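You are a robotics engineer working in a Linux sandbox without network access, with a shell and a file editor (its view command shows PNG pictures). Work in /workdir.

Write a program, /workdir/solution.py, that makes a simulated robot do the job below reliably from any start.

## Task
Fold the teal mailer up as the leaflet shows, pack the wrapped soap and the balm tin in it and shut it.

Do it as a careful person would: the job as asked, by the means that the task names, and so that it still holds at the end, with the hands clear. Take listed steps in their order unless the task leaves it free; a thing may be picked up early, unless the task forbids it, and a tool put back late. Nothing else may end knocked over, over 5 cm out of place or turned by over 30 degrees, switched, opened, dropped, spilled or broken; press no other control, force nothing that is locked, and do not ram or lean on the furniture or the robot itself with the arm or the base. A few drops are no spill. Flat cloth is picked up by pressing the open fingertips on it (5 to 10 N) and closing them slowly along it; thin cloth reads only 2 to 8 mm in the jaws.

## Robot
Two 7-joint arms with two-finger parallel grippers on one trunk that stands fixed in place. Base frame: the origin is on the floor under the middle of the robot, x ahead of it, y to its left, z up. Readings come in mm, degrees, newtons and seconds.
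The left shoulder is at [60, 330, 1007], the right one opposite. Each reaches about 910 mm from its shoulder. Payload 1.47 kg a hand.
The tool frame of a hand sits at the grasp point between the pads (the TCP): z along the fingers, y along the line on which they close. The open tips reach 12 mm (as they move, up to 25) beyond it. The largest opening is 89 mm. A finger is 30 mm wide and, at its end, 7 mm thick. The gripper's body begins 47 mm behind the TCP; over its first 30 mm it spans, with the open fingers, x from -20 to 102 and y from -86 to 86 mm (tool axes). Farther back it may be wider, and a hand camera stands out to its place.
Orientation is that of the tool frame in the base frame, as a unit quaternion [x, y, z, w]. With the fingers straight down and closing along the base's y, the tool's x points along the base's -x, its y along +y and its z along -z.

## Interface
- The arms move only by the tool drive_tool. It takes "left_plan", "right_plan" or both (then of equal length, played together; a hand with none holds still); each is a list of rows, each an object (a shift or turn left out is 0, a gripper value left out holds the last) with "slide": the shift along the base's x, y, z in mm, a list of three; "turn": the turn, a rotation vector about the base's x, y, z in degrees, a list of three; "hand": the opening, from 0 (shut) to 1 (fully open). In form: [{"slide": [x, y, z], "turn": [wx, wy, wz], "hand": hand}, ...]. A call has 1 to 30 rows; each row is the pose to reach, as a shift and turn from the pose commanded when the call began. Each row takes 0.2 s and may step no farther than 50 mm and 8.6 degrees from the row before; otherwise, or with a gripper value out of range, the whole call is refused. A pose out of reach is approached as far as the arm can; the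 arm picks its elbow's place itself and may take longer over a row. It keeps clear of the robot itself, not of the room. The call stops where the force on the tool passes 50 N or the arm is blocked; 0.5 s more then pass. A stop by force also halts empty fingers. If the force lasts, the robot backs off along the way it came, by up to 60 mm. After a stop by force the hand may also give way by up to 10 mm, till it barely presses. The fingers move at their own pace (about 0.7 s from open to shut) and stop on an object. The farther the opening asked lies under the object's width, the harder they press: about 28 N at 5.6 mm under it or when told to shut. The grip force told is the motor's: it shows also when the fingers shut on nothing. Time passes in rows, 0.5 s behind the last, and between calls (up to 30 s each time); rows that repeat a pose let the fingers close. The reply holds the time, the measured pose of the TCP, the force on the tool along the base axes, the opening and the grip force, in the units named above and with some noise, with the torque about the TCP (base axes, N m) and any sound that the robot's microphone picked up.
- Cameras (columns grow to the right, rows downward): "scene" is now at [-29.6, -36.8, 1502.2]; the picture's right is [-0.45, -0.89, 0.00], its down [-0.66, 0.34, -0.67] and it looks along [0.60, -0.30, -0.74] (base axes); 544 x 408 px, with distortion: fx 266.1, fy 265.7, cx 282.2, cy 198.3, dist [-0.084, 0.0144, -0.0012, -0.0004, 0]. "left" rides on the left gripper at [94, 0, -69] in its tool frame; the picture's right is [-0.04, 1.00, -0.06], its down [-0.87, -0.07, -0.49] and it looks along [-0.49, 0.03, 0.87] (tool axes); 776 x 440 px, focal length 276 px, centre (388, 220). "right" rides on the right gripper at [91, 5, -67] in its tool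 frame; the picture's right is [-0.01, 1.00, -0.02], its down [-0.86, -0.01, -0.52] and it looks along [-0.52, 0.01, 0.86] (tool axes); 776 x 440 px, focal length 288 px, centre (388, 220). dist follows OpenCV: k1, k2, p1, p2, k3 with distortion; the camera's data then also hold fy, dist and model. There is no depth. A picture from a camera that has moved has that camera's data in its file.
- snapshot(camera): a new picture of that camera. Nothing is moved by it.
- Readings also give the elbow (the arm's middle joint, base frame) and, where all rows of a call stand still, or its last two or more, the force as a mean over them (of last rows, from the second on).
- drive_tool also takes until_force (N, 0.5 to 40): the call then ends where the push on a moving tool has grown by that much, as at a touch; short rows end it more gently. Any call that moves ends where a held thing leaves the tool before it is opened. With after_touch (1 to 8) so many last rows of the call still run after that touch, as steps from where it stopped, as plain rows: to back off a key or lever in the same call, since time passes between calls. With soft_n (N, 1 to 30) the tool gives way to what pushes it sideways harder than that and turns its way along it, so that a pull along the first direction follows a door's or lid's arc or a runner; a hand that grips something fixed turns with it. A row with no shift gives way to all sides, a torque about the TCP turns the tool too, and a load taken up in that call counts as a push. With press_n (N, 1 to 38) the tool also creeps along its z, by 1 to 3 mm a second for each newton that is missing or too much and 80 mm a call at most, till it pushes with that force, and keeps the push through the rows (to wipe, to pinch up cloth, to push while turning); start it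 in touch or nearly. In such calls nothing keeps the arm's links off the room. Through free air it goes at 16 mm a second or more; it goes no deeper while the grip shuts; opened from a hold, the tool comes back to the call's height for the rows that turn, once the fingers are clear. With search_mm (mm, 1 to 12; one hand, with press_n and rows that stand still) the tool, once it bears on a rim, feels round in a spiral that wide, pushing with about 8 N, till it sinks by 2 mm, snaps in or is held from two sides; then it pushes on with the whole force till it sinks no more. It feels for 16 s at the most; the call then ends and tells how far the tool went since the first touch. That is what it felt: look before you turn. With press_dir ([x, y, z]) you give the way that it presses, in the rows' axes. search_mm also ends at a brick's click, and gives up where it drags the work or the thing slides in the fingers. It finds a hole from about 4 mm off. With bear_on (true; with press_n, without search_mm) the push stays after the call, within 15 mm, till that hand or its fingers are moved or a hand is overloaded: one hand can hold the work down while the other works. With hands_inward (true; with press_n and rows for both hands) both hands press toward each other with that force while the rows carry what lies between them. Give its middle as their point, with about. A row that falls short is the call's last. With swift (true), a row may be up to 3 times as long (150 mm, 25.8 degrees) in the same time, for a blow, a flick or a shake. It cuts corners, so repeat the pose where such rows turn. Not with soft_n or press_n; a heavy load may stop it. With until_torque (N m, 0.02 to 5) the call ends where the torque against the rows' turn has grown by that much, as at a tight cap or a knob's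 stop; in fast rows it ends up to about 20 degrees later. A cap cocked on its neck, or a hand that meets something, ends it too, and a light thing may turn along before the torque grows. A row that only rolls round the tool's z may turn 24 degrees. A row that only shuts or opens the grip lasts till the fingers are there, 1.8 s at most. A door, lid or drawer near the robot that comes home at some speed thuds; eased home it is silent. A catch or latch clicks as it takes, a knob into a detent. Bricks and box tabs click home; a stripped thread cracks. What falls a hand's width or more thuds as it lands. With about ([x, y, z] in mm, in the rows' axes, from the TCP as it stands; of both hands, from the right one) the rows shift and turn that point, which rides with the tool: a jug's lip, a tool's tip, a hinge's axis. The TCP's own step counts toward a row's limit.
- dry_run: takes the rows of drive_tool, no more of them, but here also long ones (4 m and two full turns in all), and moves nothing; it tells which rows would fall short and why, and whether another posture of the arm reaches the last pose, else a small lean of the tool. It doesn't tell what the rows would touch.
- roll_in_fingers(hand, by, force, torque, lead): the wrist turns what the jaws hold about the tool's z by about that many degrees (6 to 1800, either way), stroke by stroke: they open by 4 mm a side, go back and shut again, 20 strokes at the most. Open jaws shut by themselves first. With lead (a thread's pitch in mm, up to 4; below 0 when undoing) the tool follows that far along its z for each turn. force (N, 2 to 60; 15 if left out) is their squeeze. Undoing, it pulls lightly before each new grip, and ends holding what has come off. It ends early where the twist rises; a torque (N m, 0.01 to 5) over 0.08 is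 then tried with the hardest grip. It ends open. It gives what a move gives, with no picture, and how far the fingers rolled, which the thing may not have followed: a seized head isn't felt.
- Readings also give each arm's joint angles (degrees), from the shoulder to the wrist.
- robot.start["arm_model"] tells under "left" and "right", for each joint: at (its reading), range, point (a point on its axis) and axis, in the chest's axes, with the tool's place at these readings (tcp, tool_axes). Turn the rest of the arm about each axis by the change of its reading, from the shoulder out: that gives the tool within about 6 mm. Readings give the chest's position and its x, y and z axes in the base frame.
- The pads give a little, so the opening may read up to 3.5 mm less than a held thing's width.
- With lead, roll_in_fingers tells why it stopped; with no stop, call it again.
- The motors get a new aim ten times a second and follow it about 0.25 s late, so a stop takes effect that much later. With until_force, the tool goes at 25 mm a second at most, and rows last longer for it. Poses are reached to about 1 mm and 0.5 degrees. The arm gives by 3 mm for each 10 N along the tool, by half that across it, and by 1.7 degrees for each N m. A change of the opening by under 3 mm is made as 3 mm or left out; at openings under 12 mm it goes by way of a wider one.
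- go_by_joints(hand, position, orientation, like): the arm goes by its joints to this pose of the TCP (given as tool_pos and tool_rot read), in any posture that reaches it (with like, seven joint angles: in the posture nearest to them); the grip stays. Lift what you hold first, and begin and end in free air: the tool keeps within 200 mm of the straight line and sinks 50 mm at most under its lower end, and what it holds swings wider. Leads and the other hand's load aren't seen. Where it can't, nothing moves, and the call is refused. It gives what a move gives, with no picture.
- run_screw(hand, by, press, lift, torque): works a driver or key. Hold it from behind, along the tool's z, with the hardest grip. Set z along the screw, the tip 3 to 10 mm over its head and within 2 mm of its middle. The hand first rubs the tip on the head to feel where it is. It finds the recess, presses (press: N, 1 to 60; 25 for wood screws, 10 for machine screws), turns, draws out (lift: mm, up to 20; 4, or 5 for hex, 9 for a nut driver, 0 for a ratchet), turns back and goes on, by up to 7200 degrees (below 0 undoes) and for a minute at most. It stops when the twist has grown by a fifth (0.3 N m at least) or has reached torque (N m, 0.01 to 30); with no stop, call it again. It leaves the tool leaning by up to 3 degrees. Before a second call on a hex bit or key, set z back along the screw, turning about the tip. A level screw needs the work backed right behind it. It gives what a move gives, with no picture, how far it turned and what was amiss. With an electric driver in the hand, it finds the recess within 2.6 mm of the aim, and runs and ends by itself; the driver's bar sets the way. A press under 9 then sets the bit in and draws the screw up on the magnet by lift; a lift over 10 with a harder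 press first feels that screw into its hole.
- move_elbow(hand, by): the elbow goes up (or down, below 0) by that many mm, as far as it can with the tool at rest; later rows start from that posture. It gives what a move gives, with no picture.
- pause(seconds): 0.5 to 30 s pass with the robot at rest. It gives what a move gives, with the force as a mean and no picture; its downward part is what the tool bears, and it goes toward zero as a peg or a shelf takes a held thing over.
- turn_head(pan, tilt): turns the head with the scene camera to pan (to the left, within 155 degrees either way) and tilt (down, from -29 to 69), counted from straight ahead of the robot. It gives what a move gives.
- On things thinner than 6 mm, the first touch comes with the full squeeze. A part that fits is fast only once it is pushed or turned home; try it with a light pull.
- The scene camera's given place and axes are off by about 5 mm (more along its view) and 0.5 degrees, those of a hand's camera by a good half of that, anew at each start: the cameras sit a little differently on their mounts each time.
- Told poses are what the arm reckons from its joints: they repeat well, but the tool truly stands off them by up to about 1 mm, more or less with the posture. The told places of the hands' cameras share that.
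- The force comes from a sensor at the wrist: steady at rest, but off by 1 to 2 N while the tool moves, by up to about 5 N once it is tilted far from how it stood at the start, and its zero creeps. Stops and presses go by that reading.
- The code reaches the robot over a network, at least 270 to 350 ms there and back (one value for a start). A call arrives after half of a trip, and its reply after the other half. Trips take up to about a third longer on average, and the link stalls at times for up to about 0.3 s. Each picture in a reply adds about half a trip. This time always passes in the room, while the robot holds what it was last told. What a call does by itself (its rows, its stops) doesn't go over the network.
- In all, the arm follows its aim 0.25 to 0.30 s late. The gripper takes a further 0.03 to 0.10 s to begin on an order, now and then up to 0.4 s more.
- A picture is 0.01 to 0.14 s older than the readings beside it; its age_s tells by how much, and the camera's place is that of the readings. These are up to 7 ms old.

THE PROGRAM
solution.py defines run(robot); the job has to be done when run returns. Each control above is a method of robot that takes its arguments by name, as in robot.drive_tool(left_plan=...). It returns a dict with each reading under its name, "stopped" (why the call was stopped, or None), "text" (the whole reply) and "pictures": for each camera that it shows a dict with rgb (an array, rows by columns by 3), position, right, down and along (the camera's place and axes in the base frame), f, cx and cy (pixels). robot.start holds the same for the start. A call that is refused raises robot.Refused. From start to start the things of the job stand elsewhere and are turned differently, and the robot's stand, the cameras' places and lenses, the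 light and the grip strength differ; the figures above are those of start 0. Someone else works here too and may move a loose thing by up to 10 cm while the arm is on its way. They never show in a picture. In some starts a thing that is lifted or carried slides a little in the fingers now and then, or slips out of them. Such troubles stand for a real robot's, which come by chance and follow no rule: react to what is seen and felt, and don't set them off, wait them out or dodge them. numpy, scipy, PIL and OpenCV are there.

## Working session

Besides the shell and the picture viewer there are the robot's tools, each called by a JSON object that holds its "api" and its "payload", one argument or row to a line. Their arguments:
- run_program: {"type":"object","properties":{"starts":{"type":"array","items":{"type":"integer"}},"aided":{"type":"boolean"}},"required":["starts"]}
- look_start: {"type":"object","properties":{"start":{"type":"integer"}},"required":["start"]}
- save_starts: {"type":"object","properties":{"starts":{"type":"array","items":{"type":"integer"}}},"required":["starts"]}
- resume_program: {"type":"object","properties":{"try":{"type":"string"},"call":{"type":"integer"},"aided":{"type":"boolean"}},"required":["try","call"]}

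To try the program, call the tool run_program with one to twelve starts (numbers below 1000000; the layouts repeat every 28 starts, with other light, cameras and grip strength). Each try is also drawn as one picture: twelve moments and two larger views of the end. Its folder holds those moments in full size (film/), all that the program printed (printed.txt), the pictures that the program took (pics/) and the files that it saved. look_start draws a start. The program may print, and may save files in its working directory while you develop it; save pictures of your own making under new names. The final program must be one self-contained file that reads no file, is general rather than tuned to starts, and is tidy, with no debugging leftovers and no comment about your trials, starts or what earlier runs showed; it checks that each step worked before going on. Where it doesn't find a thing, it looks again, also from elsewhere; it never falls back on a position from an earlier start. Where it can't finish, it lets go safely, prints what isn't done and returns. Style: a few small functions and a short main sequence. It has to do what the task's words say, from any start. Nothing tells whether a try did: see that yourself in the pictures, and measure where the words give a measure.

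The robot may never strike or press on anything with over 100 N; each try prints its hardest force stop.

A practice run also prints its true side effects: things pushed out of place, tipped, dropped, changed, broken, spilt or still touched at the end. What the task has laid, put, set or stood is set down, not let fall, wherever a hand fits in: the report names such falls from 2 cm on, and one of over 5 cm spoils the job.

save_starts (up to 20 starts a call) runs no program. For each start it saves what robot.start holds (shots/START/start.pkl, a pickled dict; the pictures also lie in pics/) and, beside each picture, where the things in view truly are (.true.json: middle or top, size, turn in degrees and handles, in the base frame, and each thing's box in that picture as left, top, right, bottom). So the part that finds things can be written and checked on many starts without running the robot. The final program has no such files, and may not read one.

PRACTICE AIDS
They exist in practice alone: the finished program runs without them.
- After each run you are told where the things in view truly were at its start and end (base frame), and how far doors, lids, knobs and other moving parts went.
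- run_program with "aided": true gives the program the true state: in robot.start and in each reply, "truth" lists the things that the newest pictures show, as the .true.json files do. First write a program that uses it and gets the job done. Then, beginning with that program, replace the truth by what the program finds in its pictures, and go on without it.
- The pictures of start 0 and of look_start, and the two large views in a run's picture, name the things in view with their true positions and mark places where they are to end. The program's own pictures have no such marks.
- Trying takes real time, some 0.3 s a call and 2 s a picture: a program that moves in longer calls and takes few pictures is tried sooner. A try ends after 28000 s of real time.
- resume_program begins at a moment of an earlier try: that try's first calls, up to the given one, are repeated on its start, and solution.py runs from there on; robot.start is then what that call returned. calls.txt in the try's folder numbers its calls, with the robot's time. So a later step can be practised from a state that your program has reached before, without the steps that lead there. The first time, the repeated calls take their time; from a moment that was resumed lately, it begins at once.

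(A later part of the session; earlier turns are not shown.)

```bash
cd /workdir && ls runs | tr '\n' ' '; for n in 023 024 025 026 027 ; do echo "== $n"; sed -n '/^def run/,$p' runs/${n}_start16/solution.py; head -c 2500 runs/${n}_start16/printed.txt; done
```

```text
003_start0 004_start7 005_start7 006_start7 007_start7 008_start7 009_start7 010_start7 011_start7 012_start14 013_start14 014_start14 015_start14 016_start14 017_start14 018_start14 019_start14 020_start14 021_start14 022_start16 023_start16 024_start16 025_start16 026_start16 027_start16 028_start16 029_start16 030_start16 031_start16 032_start16 033_start16 034_start16 035_start16 036_start16 037_start16 038_start16 039_start8 040_start16 041_start16 042_start16 043_start16 044_start16 045_start16 046_start16 047_start16 048_start16 049_start16 050_start16 051_start16 052_start16 053_start16 054_start16 055_start16 056_start16 057_start16 058_start16 059_start16 060_start16 061_start16 062_start16 063_start16 064_start16 == 023
def run(robot):
    b=Bot(robot); b.snap('scene'); b.fr(); W=b.W
    b.hold(1,(35,0,3),90,(22,12))
    try: b.go(1,*[b.v[1]]*8,press_n=25,press_dir=[0,0,-1],bear_on=True,soft_n=2,tag='hold soft')
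    except robot.Refused as e: print(e)
    k=-1; P=lambda y,z:W(k,(22,y-15,z),270)
    b.travel(k,P(-122,8),100)
    b.go(k,P(-122,-6),step=1,until_force=2,tag='table'); z0=b.tip(k)[2]
    b.go(k,P(-122,z0+1),P(-119,z0+.6),tag='free')
    Y=rotz(b.yaw).apply([0,1,0]).tolist()
    b.go(k,*[b.v[k]]*10,press_n=10,press_dir=Y,tag='press'); b.say('',[1])
    b.go(k,*[b.v[k]+A(0,0,max(j,0)*1.,0,0,0,0) for j in range(-8,21)],press_n=10,press_dir=Y,tag='lift'); b.say('',[1])
    arc=lambda a:P(-56.5-58.5*cs(a)-1.5*sn(a),z0+58.5*sn(a)-1)
    b.go(k,*[arc(a) for a in range(25,56,5)],step=4,tag='55')
    b.go(k,P(-58,47),step=5,tag='90')
    for a in(110,125,130,135): b.go(k,P(-56.5-46*cs(a)-1.5*sn(a),1.5+46*sn(a)-1.5*cs(a)),step=4,tag=f'a{a}')
    b.pause(8,'held',[k,1])
    b.go(k,P(-60,50),P(-100,50),step=10,tag='rel')
15.0 hold r[34.7,0.8,5.5] F[3.6,-9.1,24.4] o0  M[493,-183,734] -96 t0
17.5 hold soft r[34.8,0.4,5.3] F[1.4,-2.5,24.2] o0  M[493,-183,734] -96 t0
24.3 table l[22.1,-136.9,0.0] F[-0.2,0.1,0.0] o0  M[494,-183,734] -96 t0
25.6 free l[21.4,-133.8,0.5] F[-0.1,-0.1,0.2] o0  M[494,-183,734] -96 t0
28.4 press l[21.1,-129.6,0.0] F[2.7,-9.9,4.4] o0  M[494,-183,734] -96 t0
28.4  r[34.8,0.5,5.3] F[1.1,-1.6,23.4] o0  M[494,-183,734] -96 t0
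35.0 lift l[22.0,-108.9,20.0] F[-0.1,0.0,0.1] o0  M[498,-184,734] -98 t0
35.0  r[35.8,2.9,5.1] F[1.0,0.1,25.8] o0  M[498,-184,734] -98 t0
39.3 55 l[22.1,-106.3,47.8] F[-0.0,0.0,0.4] o0  M[498,-184,734] -98 t0
41.5 90 l[22.0,-72.2,47.5] F[0.1,0.1,0.2] o0  M[498,-184,734] -98 t0
43.1 a110 l[21.8,-56.3,45.6] F[-0.2,0.2,0.3] o0  M[498,-184,734] -98 t0
44.8 a125 l[21.9,-45.5,40.3] F[0.0,0.1,0.4] o0  M[498,-184,734] -98 t0
46.0 a130 l[22.4,-42.5,37.8] F[0.1,-0.0,0.3] o0  M[498,-184,734] -98 t0
47.2 a135 l[21.7,-39.6,35.2] F[0.2,0.2,0.5] o0  M[498,-184,734] -98 t0
56.0 held l[21.6,-39.7,35.2] F[0.2,0.2,0.2] o0 r[35.8,2.9,5.1] F[0.9,-0.0,25.7] o0  M[498,-184,734] -98 t0
58.5 rel l[22.1,-114.9,50.7] F[0.6,0.0,0.4] o0  M[498,-184,734] -98 t0
== 024
def run(robot):
    b=Bot(robot); b.snap('scene'); b.fr(); W=b.W
    b.v[1][6]=b.v[-1][6]=0; b.sync(1); b.sync(-1)
    b.go(1,*[b.v[1]]*8,press_n=36,press_dir=[0,0,-1],bear_on=True,soft_n=2,tag='hold soft')
    k=-1; P=lambda y,z:W(k,(22,y-15,z),270)
    Y=rotz(b.yaw).apply([0,1,0]).tolist()
    b.go(k,*[b.v[k]]*10,press_n=8,press_dir=Y,bear_on=True,tag='press'); b.say('',[1])
    for j in range(16):
        b.go(k,*[b.v[k]+A(0,0,j*.25,0,0,0,0) for j in range(1,5)],press_n=8,press_dir=Y,bear_on=True,tag='lift')
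    b.snap('left')
28.4 hold soft r[34.8,-0.5,4.6] F[0.3,-1.4,32.6] o0  M[494,-183,734] -96 t0
31.3 press l[21.1,-130.7,0.0] F[1.8,-8.0,3.3] o0  M[494,-183,734] -96 t0
31.3  r[34.9,-0.4,4.6] F[0.3,-2.9,36.0] o0  M[494,-183,734] -96 t0
32.9 lift l[21.1,-130.7,0.0] F[1.1,-7.5,1.6] o0  M[494,-183,734] -96 t0
34.5 lift l[21.2,-130.6,0.2] F[-0.7,-7.1,0.0] o0  M[494,-183,734] -96 t0
36.2 lift l[21.1,-130.5,1.7] F[-0.7,-6.8,-0.5] o0 fw=2 M[494,-183,734] -96 t0
37.8 lift l[21.1,-130.4,1.8] F[0.5,-8.2,-0.1] o0 fw=2 M[494,-183,734] -96 t0
39.4 lift l[21.3,-130.3,2.2] F[0.2,-7.9,-0.6] o0 fw=2 M[494,-183,734] -96 t0
41.1 lift l[21.5,-130.0,3.8] F[0.2,-7.8,-0.9] o0 fw=4 M[494,-183,734] -96 t0
42.7 lift l[21.4,-130.0,4.9] F[-0.2,-7.3,-1.0] o0 fw=4 M[494,-183,734] -96 t0
44.3 lift l[21.5,-129.8,5.6] F[0.3,-7.5,-0.8] o0 fw=5 M[494,-183,734] -96 t0
46.0 lift l[21.4,-129.8,6.6] F[0.3,-7.6,-1.2] o0 fw=6 M[494,-183,734] -96 t0
47.6 lift l[21.7,-129.5,7.4] F[0.2,-7.5,-1.3] o0 fw=7 M[494,-183,734] -96 t0
49.2 lift l[21.5,-129.3,8.8] F[0.4,-7.8,-1.4] o0 fw=8 M[494,-183,734] -96 t0
50.9 lift l[21.5,-129.2,9.0] F[0.1,-7.7,-1.6] o0 fw=9 M[494,-183,734] -96 t0
52.5 lift l[21.8,-128.9,10.3] F[1.6,-8.8,-0.7] o0 fw=10 M[494,-183,734] -96 t0
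54.1 lift l[21.6,-128.6,11.4] F[-0.1,-7.3,-1.8] o0 fw=11 M[494,-183,734] -96 t0
55.8 lift l[21.7,-128.4,12.3] F[0.3,-7.2,-1.7] o0 fw=12 M[494,-183,734] -96 t0
57.4 lift l[21.8,-128.2,13.0] F[0.5,-7.1,-1.9] o0 fw=12 M[494,-183,734] -96 t0
== 025
def run(robot):
    b=Bot(robot); b.snap('scene'); b.fr(); W=b.W
    b.v[1][6]=b.v[-1][6]=0; b.sync(1); b.sync(-1)
    k=-1; P=lambda y,z:W(k,(22,y-15,z),270); z0=0
    Y=rotz(b.yaw).apply([0,1,0])
    b.go(k,b.v[k]+A(0,0,4,0,0,0,0),step=.5,press_n=7,press_dir=Y.tolist(),bear_on=True,tag='lift')
    b.go(k,b.v[k]+A(0,0,20,0,0,0,0),step=1,press_n=7,press_dir=Y.tolist(),bear_on=True,tag='lift')
    arc=lambda a:P(-56.5-58.5*cs(a)-1.5*sn(a),z0+58.5*sn(a)-2)
    b.go(k,*[arc(a) for a in range(35,56,5)],step=3,tag='55')
    b.go(k,P(-58,47),step=5,tag='90')
    for a in(110,125,130,135): b.go(k,P(-56.5-46*cs(a)-1.5*sn(a),1.5+46*sn(a)-1.5*cs(a)),step=4,tag=f'a{a}')
    b.pause(8,'held',[k,1])
    b.go(k,P(-60,50),P(-100,50),step=10,tag='rel')
    b.up(-1,100); b.up(1,100); b.snap('scene'); b.fr(); b.verbose=True
    k=1; P=lambda y,z:W(k,(100,y+15,z),90,(15,0))
    b.travel(k,P(222,8),100)
    b.hold(-1,(35,25,3),270,(15,-15))
    b.go(k,P(222,-6),step=1,until_force=2,tag='table'); z0=b.tip(k)[2]; b.verbose=False
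    b.go(k,P(222,z0+1),P(217,z0+.5),tag='free')
    b.go(k,*[b.v[k]]*10,press_n=5,press_dir=(-Y).tolist(),bear_on=True,tag='press')
    b.go(k,b.v[k]+A(0,0,4,0,0,0,0),step=.5,press_n=5,press_dir=(-Y).tolist(),bear_on=True,tag='lift')
    b.go(k,b.v[k]+A(0,0,20,0,0,0,0),step=1,press_n=5,press_dir=(-Y).tolist(),bear_on=True,tag='lift')
    arc=lambda a:P(56.5+153*cs(a)+1.5*sn(a),z0+153*sn(a)-2)
    b.go(k,*[arc(a) for a in range(15,46,5)],step=4,tag='45')
    b.go(k,*[arc(a) for a in range(50,81,5)],step=8,tag='80')
    b.snap('scene'); b.say('')
34.1 lift l[21.3,-130.5,2.4] F[0.3,-6.4,-0.7] o0 fw=2 M[494,-183,734] -96 t0
39.0 lift l[22.1,-103.5,24.3] F[-0.0,-0.2,0.0] o0  M[494,-183,734] -96 t0
42.8 55 l[21.7,-103.5,46.4] F[-0.0,0.0,0.1] o0  M[494,-183,734] -96 t0
45.0 90 l[21.5,-70.0,47.9] F[0.2,0.2,0.0] o0  M[494,-183,734] -96 t0
46.7 a110 l[22.0,-54.2,44.8] F[-0.1,0.0,0.2] o0  M[494,-183,734] -96 t0
48.3 a125 l[21.7,-42.8,40.7] F[-0.4,0.3,0.0] o0  M[494,-183,734] -96 t0
49.5 a130 l[22.1,-40.0,37.8] F[-0.1,-0.2,0.2] o0  M[494,-183,734] -96 t0
50.8 a135 l[21.4,-37.3,36.1] F[0.1,-0.2,0.2] o0  M[494,-183,734] -96 t0
59.5 held l[21.2,-37.4,36.0] F[-0.1,0.0,0.1] o0 r[34.8,-0.3,4.4] F[0.3,-2.6,36.1] o0  M[494,-183,734] -96 t0
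62.8 rel l[21.5,-111.8,50.0] F[0.1,-0.0,0.3] o0  M[494,-183,734] -96 t0
80.6 hold l[33.1,28.8,6.2] F[1.9,-0.6,33.3] o0 q[36,42,10,102,-4,15,-141]  M[492,-185,734] -97 t0
81.9 table r[100.8,230.1,2.7] F[0.6,1.4,2.3] o0 q[-8,49,7,81,12,51,-4]  M[492,-185,734] -97 t0
83.9 free r[100.3,231.6,2.1] F[0.1,-0.2,0.5] o0  M[492,-185,734] -97 t0
86.7 press r[100.8,222.8,3.4] F[0.1,1.8,2.5] o0  M[492,-185,734] -97 t0
89.2 lift r[100.9,212.8,5.1] F[0.3,0.2,-0.1] o0  M[492,-185,734] -97 t0
94.0 lift r[101.2,171.3,25.1] F[0.5,0.3,-0.2] o0  M[492,-185,734] -97 t0
103.1 45 r[100.6,178.4,109.6] F[0.1,0.1,-0.4] o0  M[492,-185,734] -97 t0
106.8 80 r[101.0,97.3,151.6] F[0.4,0.6,0.1] o0  M[492,-185,734] -97 t0
106.8   M[492,-185,734] -97 t0
== 026
def run(robot):
    b=Bot(robot); b.snap('scene'); b.fr(); W=b.W
    k=-1; P=lambda y,z:W(k,(22,y-15,z),270); z0=0
    Y=rotz(b.yaw).apply([0,1,0])
    b.go(1,*[b.v[1]]*3,press_n=38,press_dir=[0,0,-1],bear_on=True,tag='hold')
    b.go(k,*[b.v[k]]*5,press_n=12,press_dir=Y.tolist(),bear_on=True,tag='press')
    for j in range(8):
        b.go(k,b.v[k]+A(0,0,4,0,0,0,0),step=1,press_n=12,press_dir=Y.tolist(),bear_on=True,tag='lift')
    b.say('',[1])
    arc=lambda a:P(-56.5-58.5*cs(a)-1.5*sn(a),z0+58.5*sn(a)-2)
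    b.go(k,*[arc(a) for a in range(40,56,5)],step=3,tag='55')
    b.go(k,P(-58,47),step=5,tag='90')
    if b.ang('front wall')<50: return
    for a in(110,125,130,135): b.go(k,P(-56.5-46*cs(a)-1.5*sn(a),1.5+46*sn(a)-1.5*cs(a)),step=4,tag=f'a{a}')
    b.pause(8,'held',[k,1])
    b.go(k,P(-60,50),P(-100,50),step=10,tag='rel')
    b.up(-1,100); b.up(1,100); b.snap('scene'); b.say('')
33.1 hold r[34.8,-0.5,4.4] F[1.0,-2.6,37.5] o0  M[494,-183,734] -96 t0
35.0 press l[21.1,-130.4,0.4] F[3.4,-13.0,5.5] o0  M[494,-183,734] -96 t0
36.6 lift l[21.3,-130.3,1.1] F[1.0,-10.4,-0.4] o0  M[494,-183,734] -96 t0
38.3 lift l[21.3,-130.0,4.1] F[2.1,-11.6,-0.5] o0 fw=4 M[494,-183,734] -96 t0
39.9 lift l[21.3,-129.5,8.7] F[2.1,-11.1,-1.3] o0 fw=8 M[494,-183,734] -96 t0
41.5 lift l[21.6,-128.7,12.1] F[1.7,-10.9,-1.4] o0 fw=12 M[494,-183,734] -96 t0
43.2 lift l[21.8,-127.3,16.0] F[1.4,-10.5,-1.7] o0 fw=16 M[494,-183,734] -97 t0
44.8 lift l[21.7,-126.0,20.2] F[1.9,-10.4,-0.9] o0 fw=20 M[495,-183,734] -97 t0
46.4 lift l[22.0,-124.0,24.8] F[2.0,-10.9,0.0] o0 fw=24 M[495,-183,734] -97 t0
48.1 lift l[22.5,-113.5,31.8] F[-0.2,0.0,-0.4] o0 fw=8 M[495,-183,734] -97 t0
48.1  r[35.1,0.3,4.4] F[0.8,-2.1,37.2] o0 fw=8 M[495,-183,734] -97 t0
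50.7 55 l[21.2,-101.1,46.9] F[-0.2,0.1,0.0] o0 fw=8 M[495,-183,734] -97 t0
53.1 90 l[21.2,-68.1,47.6] F[-0.0,0.0,0.2] o0 fw=8 M[495,-183,734] -97 t0
== 027
def run(robot):
    b=Bot(robot); b.snap('scene'); b.fr(); W=b.W
    k=-1; P=lambda y,z:W(k,(22,y-15,z),270); z0=0
    Y=rotz(b.yaw).apply([0,1,0])
    b.go(k,P(-122,40),P(-122,10)); b.go(k,P(-122,1.5),P(-118,1.5),step=3,tag='low')
    b.go(k,*[b.v[k]]*8,press_n=9,press_dir=Y.tolist(),bear_on=True,tag='press')
    for j in range(3):
        b.go(k,b.v[k]+A(0,0,9,0,0,0,0),step=1.5,press_n=9,press_dir=Y.tolist(),bear_on=True,tag='lift')
    arc=lambda a:P(-56.5-58.5*cs(a)-1.5*sn(a),z0+58.5*sn(a)-6)
    b.go(k,*[arc(a) for a in range(45,61,5)],step=3,tag='60')
    b.go(k,P(-58,47),step=5,tag='90')
    if b.ang('front wall')<50: return
    for a in(110,125,130,135,140): b.go(k,P(-56.5-46*cs(a)-1.5*sn(a),1.5+46*sn(a)-1.5*cs(a)),step=4,tag=f'a{a}')
    b.pause(8,'held',[k,1])
    b.go(k,P(-60,50),P(-100,50),step=10,tag='rel')
    b.up(-1,100); b.up(1,100); b.snap('scene'); b.say(''); b.fr()
    k=1; P=lambda y,z:W(k,(100,y+15,z),90,(15,0))
    b.travel(k,P(222,8),100)
    b.hold(-1,(35,25,3),270,(15,-15))
    b.go(k,P(222,-6),step=1,until_force=2,tag='table'); z0=b.tip(k)[2]; b.verbose=False
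    b.go(k,P(222,z0+1),P(217,z0+.5),tag='free')
    b.snap('right','r1')
57.1 low l[21.9,-133.5,1.5] F[0.0,0.2,0.2] o0 fw=8 M[495,-183,734] -97 t0
59.6 press l[21.4,-130.1,0.3] F[2.9,-10.2,3.3] o0 fw=6 M[495,-183,734] -97 t0
61.6 lift l[21.5,-128.5,8.4] F[0.2,-8.2,0.3] o0 fw=14 M[495,-183,734] -97 t0
63.6 lift l[21.5,-125.8,16.8] F[0.8,-6.3,-1.0] o0 fw=23 M[495,-183,734] -97 t0
65.7 lift l[21.6,-121.6,26.0] F[0.2,-5.6,-1.0] o0 fw=33 M[495,-183,734] -97 t0
68.5 60 l[21.6,-99.2,47.0] F[-0.4,-4.3,0.9] o0 fw=63 M[495,-183,734] -97 t0
70.5 90 l[21.2,-69.7,49.3] F[-0.2,-3.2,0.9] o0 fw=94 M[495,-183,734] -97 t0
72.2 a110 l[21.3,-53.4,47.5] F[0.0,-3.2,0.7] o0 fw=113 M[495,-183,734] -97 t0
73.8 a125 l[21.5,-42.9,41.9] F[-0.3,-3.3,0.9] o0 fw=127 M[495,-183,734] -97 t0
75.0 a130 l[21.6,-39.9,40.2] F[-0.2,-3.3,0.8] o0 fw=131 M[495,-183,734] -97 t0
76.2 a135 l[21.6,-36.5,38.4] F[0.2,-3.8,2.2] o0 fw=135 M[495,-183,734] -97 t0
77.5 a140 l[21.5,-34.2,36.4] F[1.3,-5.8,4.1] o0 fw=138 lfe=-6 rfe=-6 M[495,-183,734] -97 t0
86.3 held l[21.4,-33.8,36.0] F[0.7,-4.9,3.6] o0 r[35.1,0.5,4.4] F[0.6,-1.0,36.3] o0 fw=139 lfe=-8 rfe=-8 M[495,-183,734] -97 t0
89.7 rel l[22.0,-108.6,52.0] F[-0.1,0.3,0.2] o0 fw=82 M[495,-183,734] -97 t0
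92.7  fw=82 M[489,-184,734] -97 t0
108.9 hold l[34.3,29.4,6.4] F[2.2,-1.1,33.5] o0 fw=82 M[492,-185,734] -97 t0
110.2 table r[100.9,228.5,3.1] F[0.9,1.3,2.8] o0 fw=82 M[492,-185,734] -97 t0
112.2 free r[100.5,231.7,3.0] F[0.2,0.2,-0.1] o0 fw=82 M[492,-185,734] -97 t0
```

```bash
cd /workdir && cat /tmp/show2.py; python3 /tmp/show2.py
```

```text
import json,sys,glob,pickle
names=set()
for s in range(28):
    seen={}
    for f in glob.glob(f'shots/{s}/pics/*.true.json'):
        for t in json.load(open(f))['things']:
            t.pop('box',None); seen[t['name']]=t
    names|=set(seen)
    d=pickle.load(open(f'shots/{s}/start.pkl','rb'))
    def g(n):
        t=seen.get(n)
        if not t: return f'{n[:6]} none'
        return f"{n[:6]} {[int(v) for v in t['centre']]} {[int(v) for v in t['size']]} y{t['yaw']:.0f}"
    print(s,g('teal mailer'),'|',g('wrapped soap'),'|',g('balm tin'),'|',g('scrap tin')[:26], d['head pan, tilt'])
print(names)
0 teal m [549, -199, 743] [186, 113, 3] y-97 | wrappe [693, -447, 751] [81, 52, 18] y5 | balm t [452, -505, 751] [57, 57, 18] y14 | scrap  [573, 130, 755] [11 [-27.0, 48.0]
1 teal m [590, -203, 746] [186, 113, 3] y-38 | wrappe [683, -433, 755] [78, 50, 20] y-142 | balm t [419, -312, 753] [58, 58, 17] y-85 | scrap  [408, 132, 759] [11 [-22.9, 48.4]
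2 teal m [552, -203, 749] [186, 113, 3] y-92 | wrappe [588, -474, 757] [73, 47, 20] y12 | balm t [713, -414, 756] [57, 57, 17] y142 | scrap  [441, 123, 762] [12 [-25.9, 48.8]
3 teal m [540, 92, 737] [186, 113, 3] y-59 | wrappe [655, -165, 745] [79, 50, 20] y-114 | balm t [850, -34, 744] [58, 58, 18] y33 | scrap  [422, 423, 749] [11 [-4.7, 49.2]
4 teal m [526, -72, 733] [186, 113, 3] y9 | wrappe [498, -321, 742] [74, 47, 20] y-169 | balm t [343, -248, 741] [55, 55, 19] y-134 | scrap  none [-14.9, 55.9]
5 teal m [528, -193, 745] [186, 113, 3] y-53 | wrappe [465, -381, 753] [84, 54, 19] y8 | balm t [525, -454, 753] [51, 51, 18] y-59 | scrap  [436, 167, 757] [11 [-20.8, 52.8]
6 teal m [417, -156, 736] [186, 113, 3] y-122 | wrappe [411, -508, 744] [82, 53, 19] y-30 | balm t [586, -508, 744] [56, 56, 18] y9 | scrap  [362, 104, 749] [10 [-26.2, 55.2]
7 teal m [400, -107, 732] [186, 113, 3] y-91 | wrappe [539, -270, 740] [79, 51, 19] y1 | balm t [492, -392, 740] [53, 53, 19] y86 | scrap  none [-14.3, 57.6]
8 teal m [453, -254, 748] [186, 113, 3] y-112 | wrappe [553, -550, 756] [82, 52, 18] y-98 | balm t [446, -587, 756] [54, 54, 18] y76 | scrap  [391, 16, 761] [121 [-35.3, 53.4]
9 teal m [440, -144, 736] [186, 113, 3] y-23 | wrappe [599, -393, 744] [80, 51, 18] y-100 | balm t [501, -371, 744] [55, 55, 19] y-4 | scrap  [381, 176, 749] [11 [-18.3, 54.8]
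10 teal m [578, -21, 749] [186, 113, 3] y-121 | wrappe [547, -400, 756] [84, 54, 18] y-138 | balm t [526, -306, 756] [54, 54, 18] y23 | scrap  [451, 221, 761] [12 [-24.5, 51.3]
11 teal m [416, -54, 749] [186, 113, 3] y-61 | wrappe [678, -199, 756] [78, 50, 18] y153 | balm t [646, -386, 757] [52, 52, 19] y66 | scrap  none [-12.9, 54.6]
12 teal m [540, -237, 736] [186, 113, 3] y-33 | wrappe [503, -470, 745] [73, 47, 20] y-63 | balm t [650, -497, 744] [54, 54, 18] y26 | scrap  [403, 78, 749] [107 [-26.9, 50.5]
13 teal m [489, -284, 735] [186, 113, 3] y19 | wrappe [454, -496, 743] [81, 52, 19] y-10 | balm t [591, -544, 742] [56, 56, 18] y-35 | scrap  [381, 55, 747] [117 [-38.0, 41.7]
14 teal m [455, -230, 736] [186, 113, 3] y-91 | wrappe [630, -450, 744] [84, 54, 19] y-6 | balm t [364, -426, 743] [52, 52, 17] y76 | scrap  none [-23.3, 51.4]
15 teal m [439, -208, 744] [186, 113, 3] y-157 | wrappe [281, -604, 752] [78, 50, 20] y-46 | balm t [309, -459, 751] [55, 55, 17] y39 | scrap  [449, 83, 756] [114 [-33.2, 56.2]
16 teal m [493, -183, 734] [186, 113, 3] y-96 | wrappe [441, -495, 742] [81, 52, 19] y11 | balm t [528, -449, 742] [56, 56, 19] y-9 | scrap  [518, 116, 746] [10 [-34.1, 54.3]
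17 teal m [422, -265, 736] [186, 113, 3] y-107 | wrappe [402, -581, 744] [82, 52, 19] y-55 | balm t [501, -508, 743] [54, 54, 17] y-176 | scrap  [416, 69, 749] [112 [-32.9, 53.6]
18 teal m [542, -187, 749] [186, 113, 3] y-115 | wrappe [390, -528, 757] [80, 51, 19] y14 | balm t [584, -447, 757] [58, 58, 18] y-13 | scrap  [421, 49, 761] [117 [-28.4, 51.0]
19 teal m [498, -192, 737] [186, 113, 3] y165 | wrappe [504, -565, 745] [82, 53, 18] y164 | balm t [644, -545, 744] [58, 58, 17] y26 | scrap  [454, 66, 750] [124 [-28.4, 51.2]
20 teal m [468, -221, 737] [186, 113, 3] y14 | wrappe [392, -458, 746] [73, 47, 20] y18 | balm t [500, -425, 746] [57, 57, 19] y-59 | scrap  [405, 129, 751] [12 [-28.8, 54.4]
21 teal m [562, 138, 735] [186, 113, 3] y-34 | wrappe [809, -56, 743] [82, 53, 19] y170 | balm t [606, -74, 742] [55, 55, 17] y-16 | scrap  [407, 440, 748] [12 [7.5, 49.2]
22 teal m [427, -111, 751] [186, 113, 3] y-50 | wrappe [523, -420, 759] [83, 54, 19] y179 | balm t [398, -471, 758] [58, 58, 18] y-79 | scrap  none [-30.3, 57.0]
23 teal m [533, -110, 734] [186, 113, 3] y-33 | wrappe [417, -313, 743] [83, 53, 20] y-116 | balm t [486, -447, 741] [53, 53, 18] y10 | scrap  [457, 189, 746] [12 [-24.6, 54.9]
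24 teal m [581, -227, 743] [186, 113, 3] y-16 | wrappe [601, -432, 751] [84, 54, 18] y-109 | balm t [719, -472, 752] [56, 56, 19] y-134 | scrap  [460, 144, 756] [12 [-26.9, 48.1]
25 teal m [426, -178, 734] [186, 113, 3] y-9 | wrappe [329, -422, 742] [79, 51, 18] y-90 | balm t [429, -355, 742] [59, 59, 17] y171 | scrap  none [-30.9, 57.2]
26 teal m [423, -229, 751] [186, 113, 3] y-1 | wrappe [461, -442, 758] [80, 51, 18] y-62 | balm t [312, -469, 759] [58, 58, 19] y21 | scrap  [410, 184, 763] [11 [-28.9, 54.5]
27 teal m [533, 164, 739] [186, 113, 3] y-53 | wrappe [650, -151, 747] [84, 54, 19] y-42 | balm t [809, -22, 747] [53, 53, 19] y107 | scrap  [390, 464, 752] [10 [0.8, 50.3]
{'teal mailer right wall top', 'chrome dome', 'teal mailer left back ear', 'teal mailer right outer wall', 'teal mailer', 'teal mailer left outer wall', 'teal mailer left inner wall', 'teal mailer front wall', 'teal mailer right lid wing', 'teal mailer inside', 'balm tin', 'scrap tin', 'teal mailer right inner wall', 'wrapped soap', 'teal mailer left front ear', 'teal mailer left lid wing', 'teal mailer lid', 'chrome handle', 'knurled top nut', 'teal mailer right back ear', 'teal mailer tuck flap', 'teal mailer back wall', 'teal mailer left wall top', 'teal mailer right front ear'}
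```

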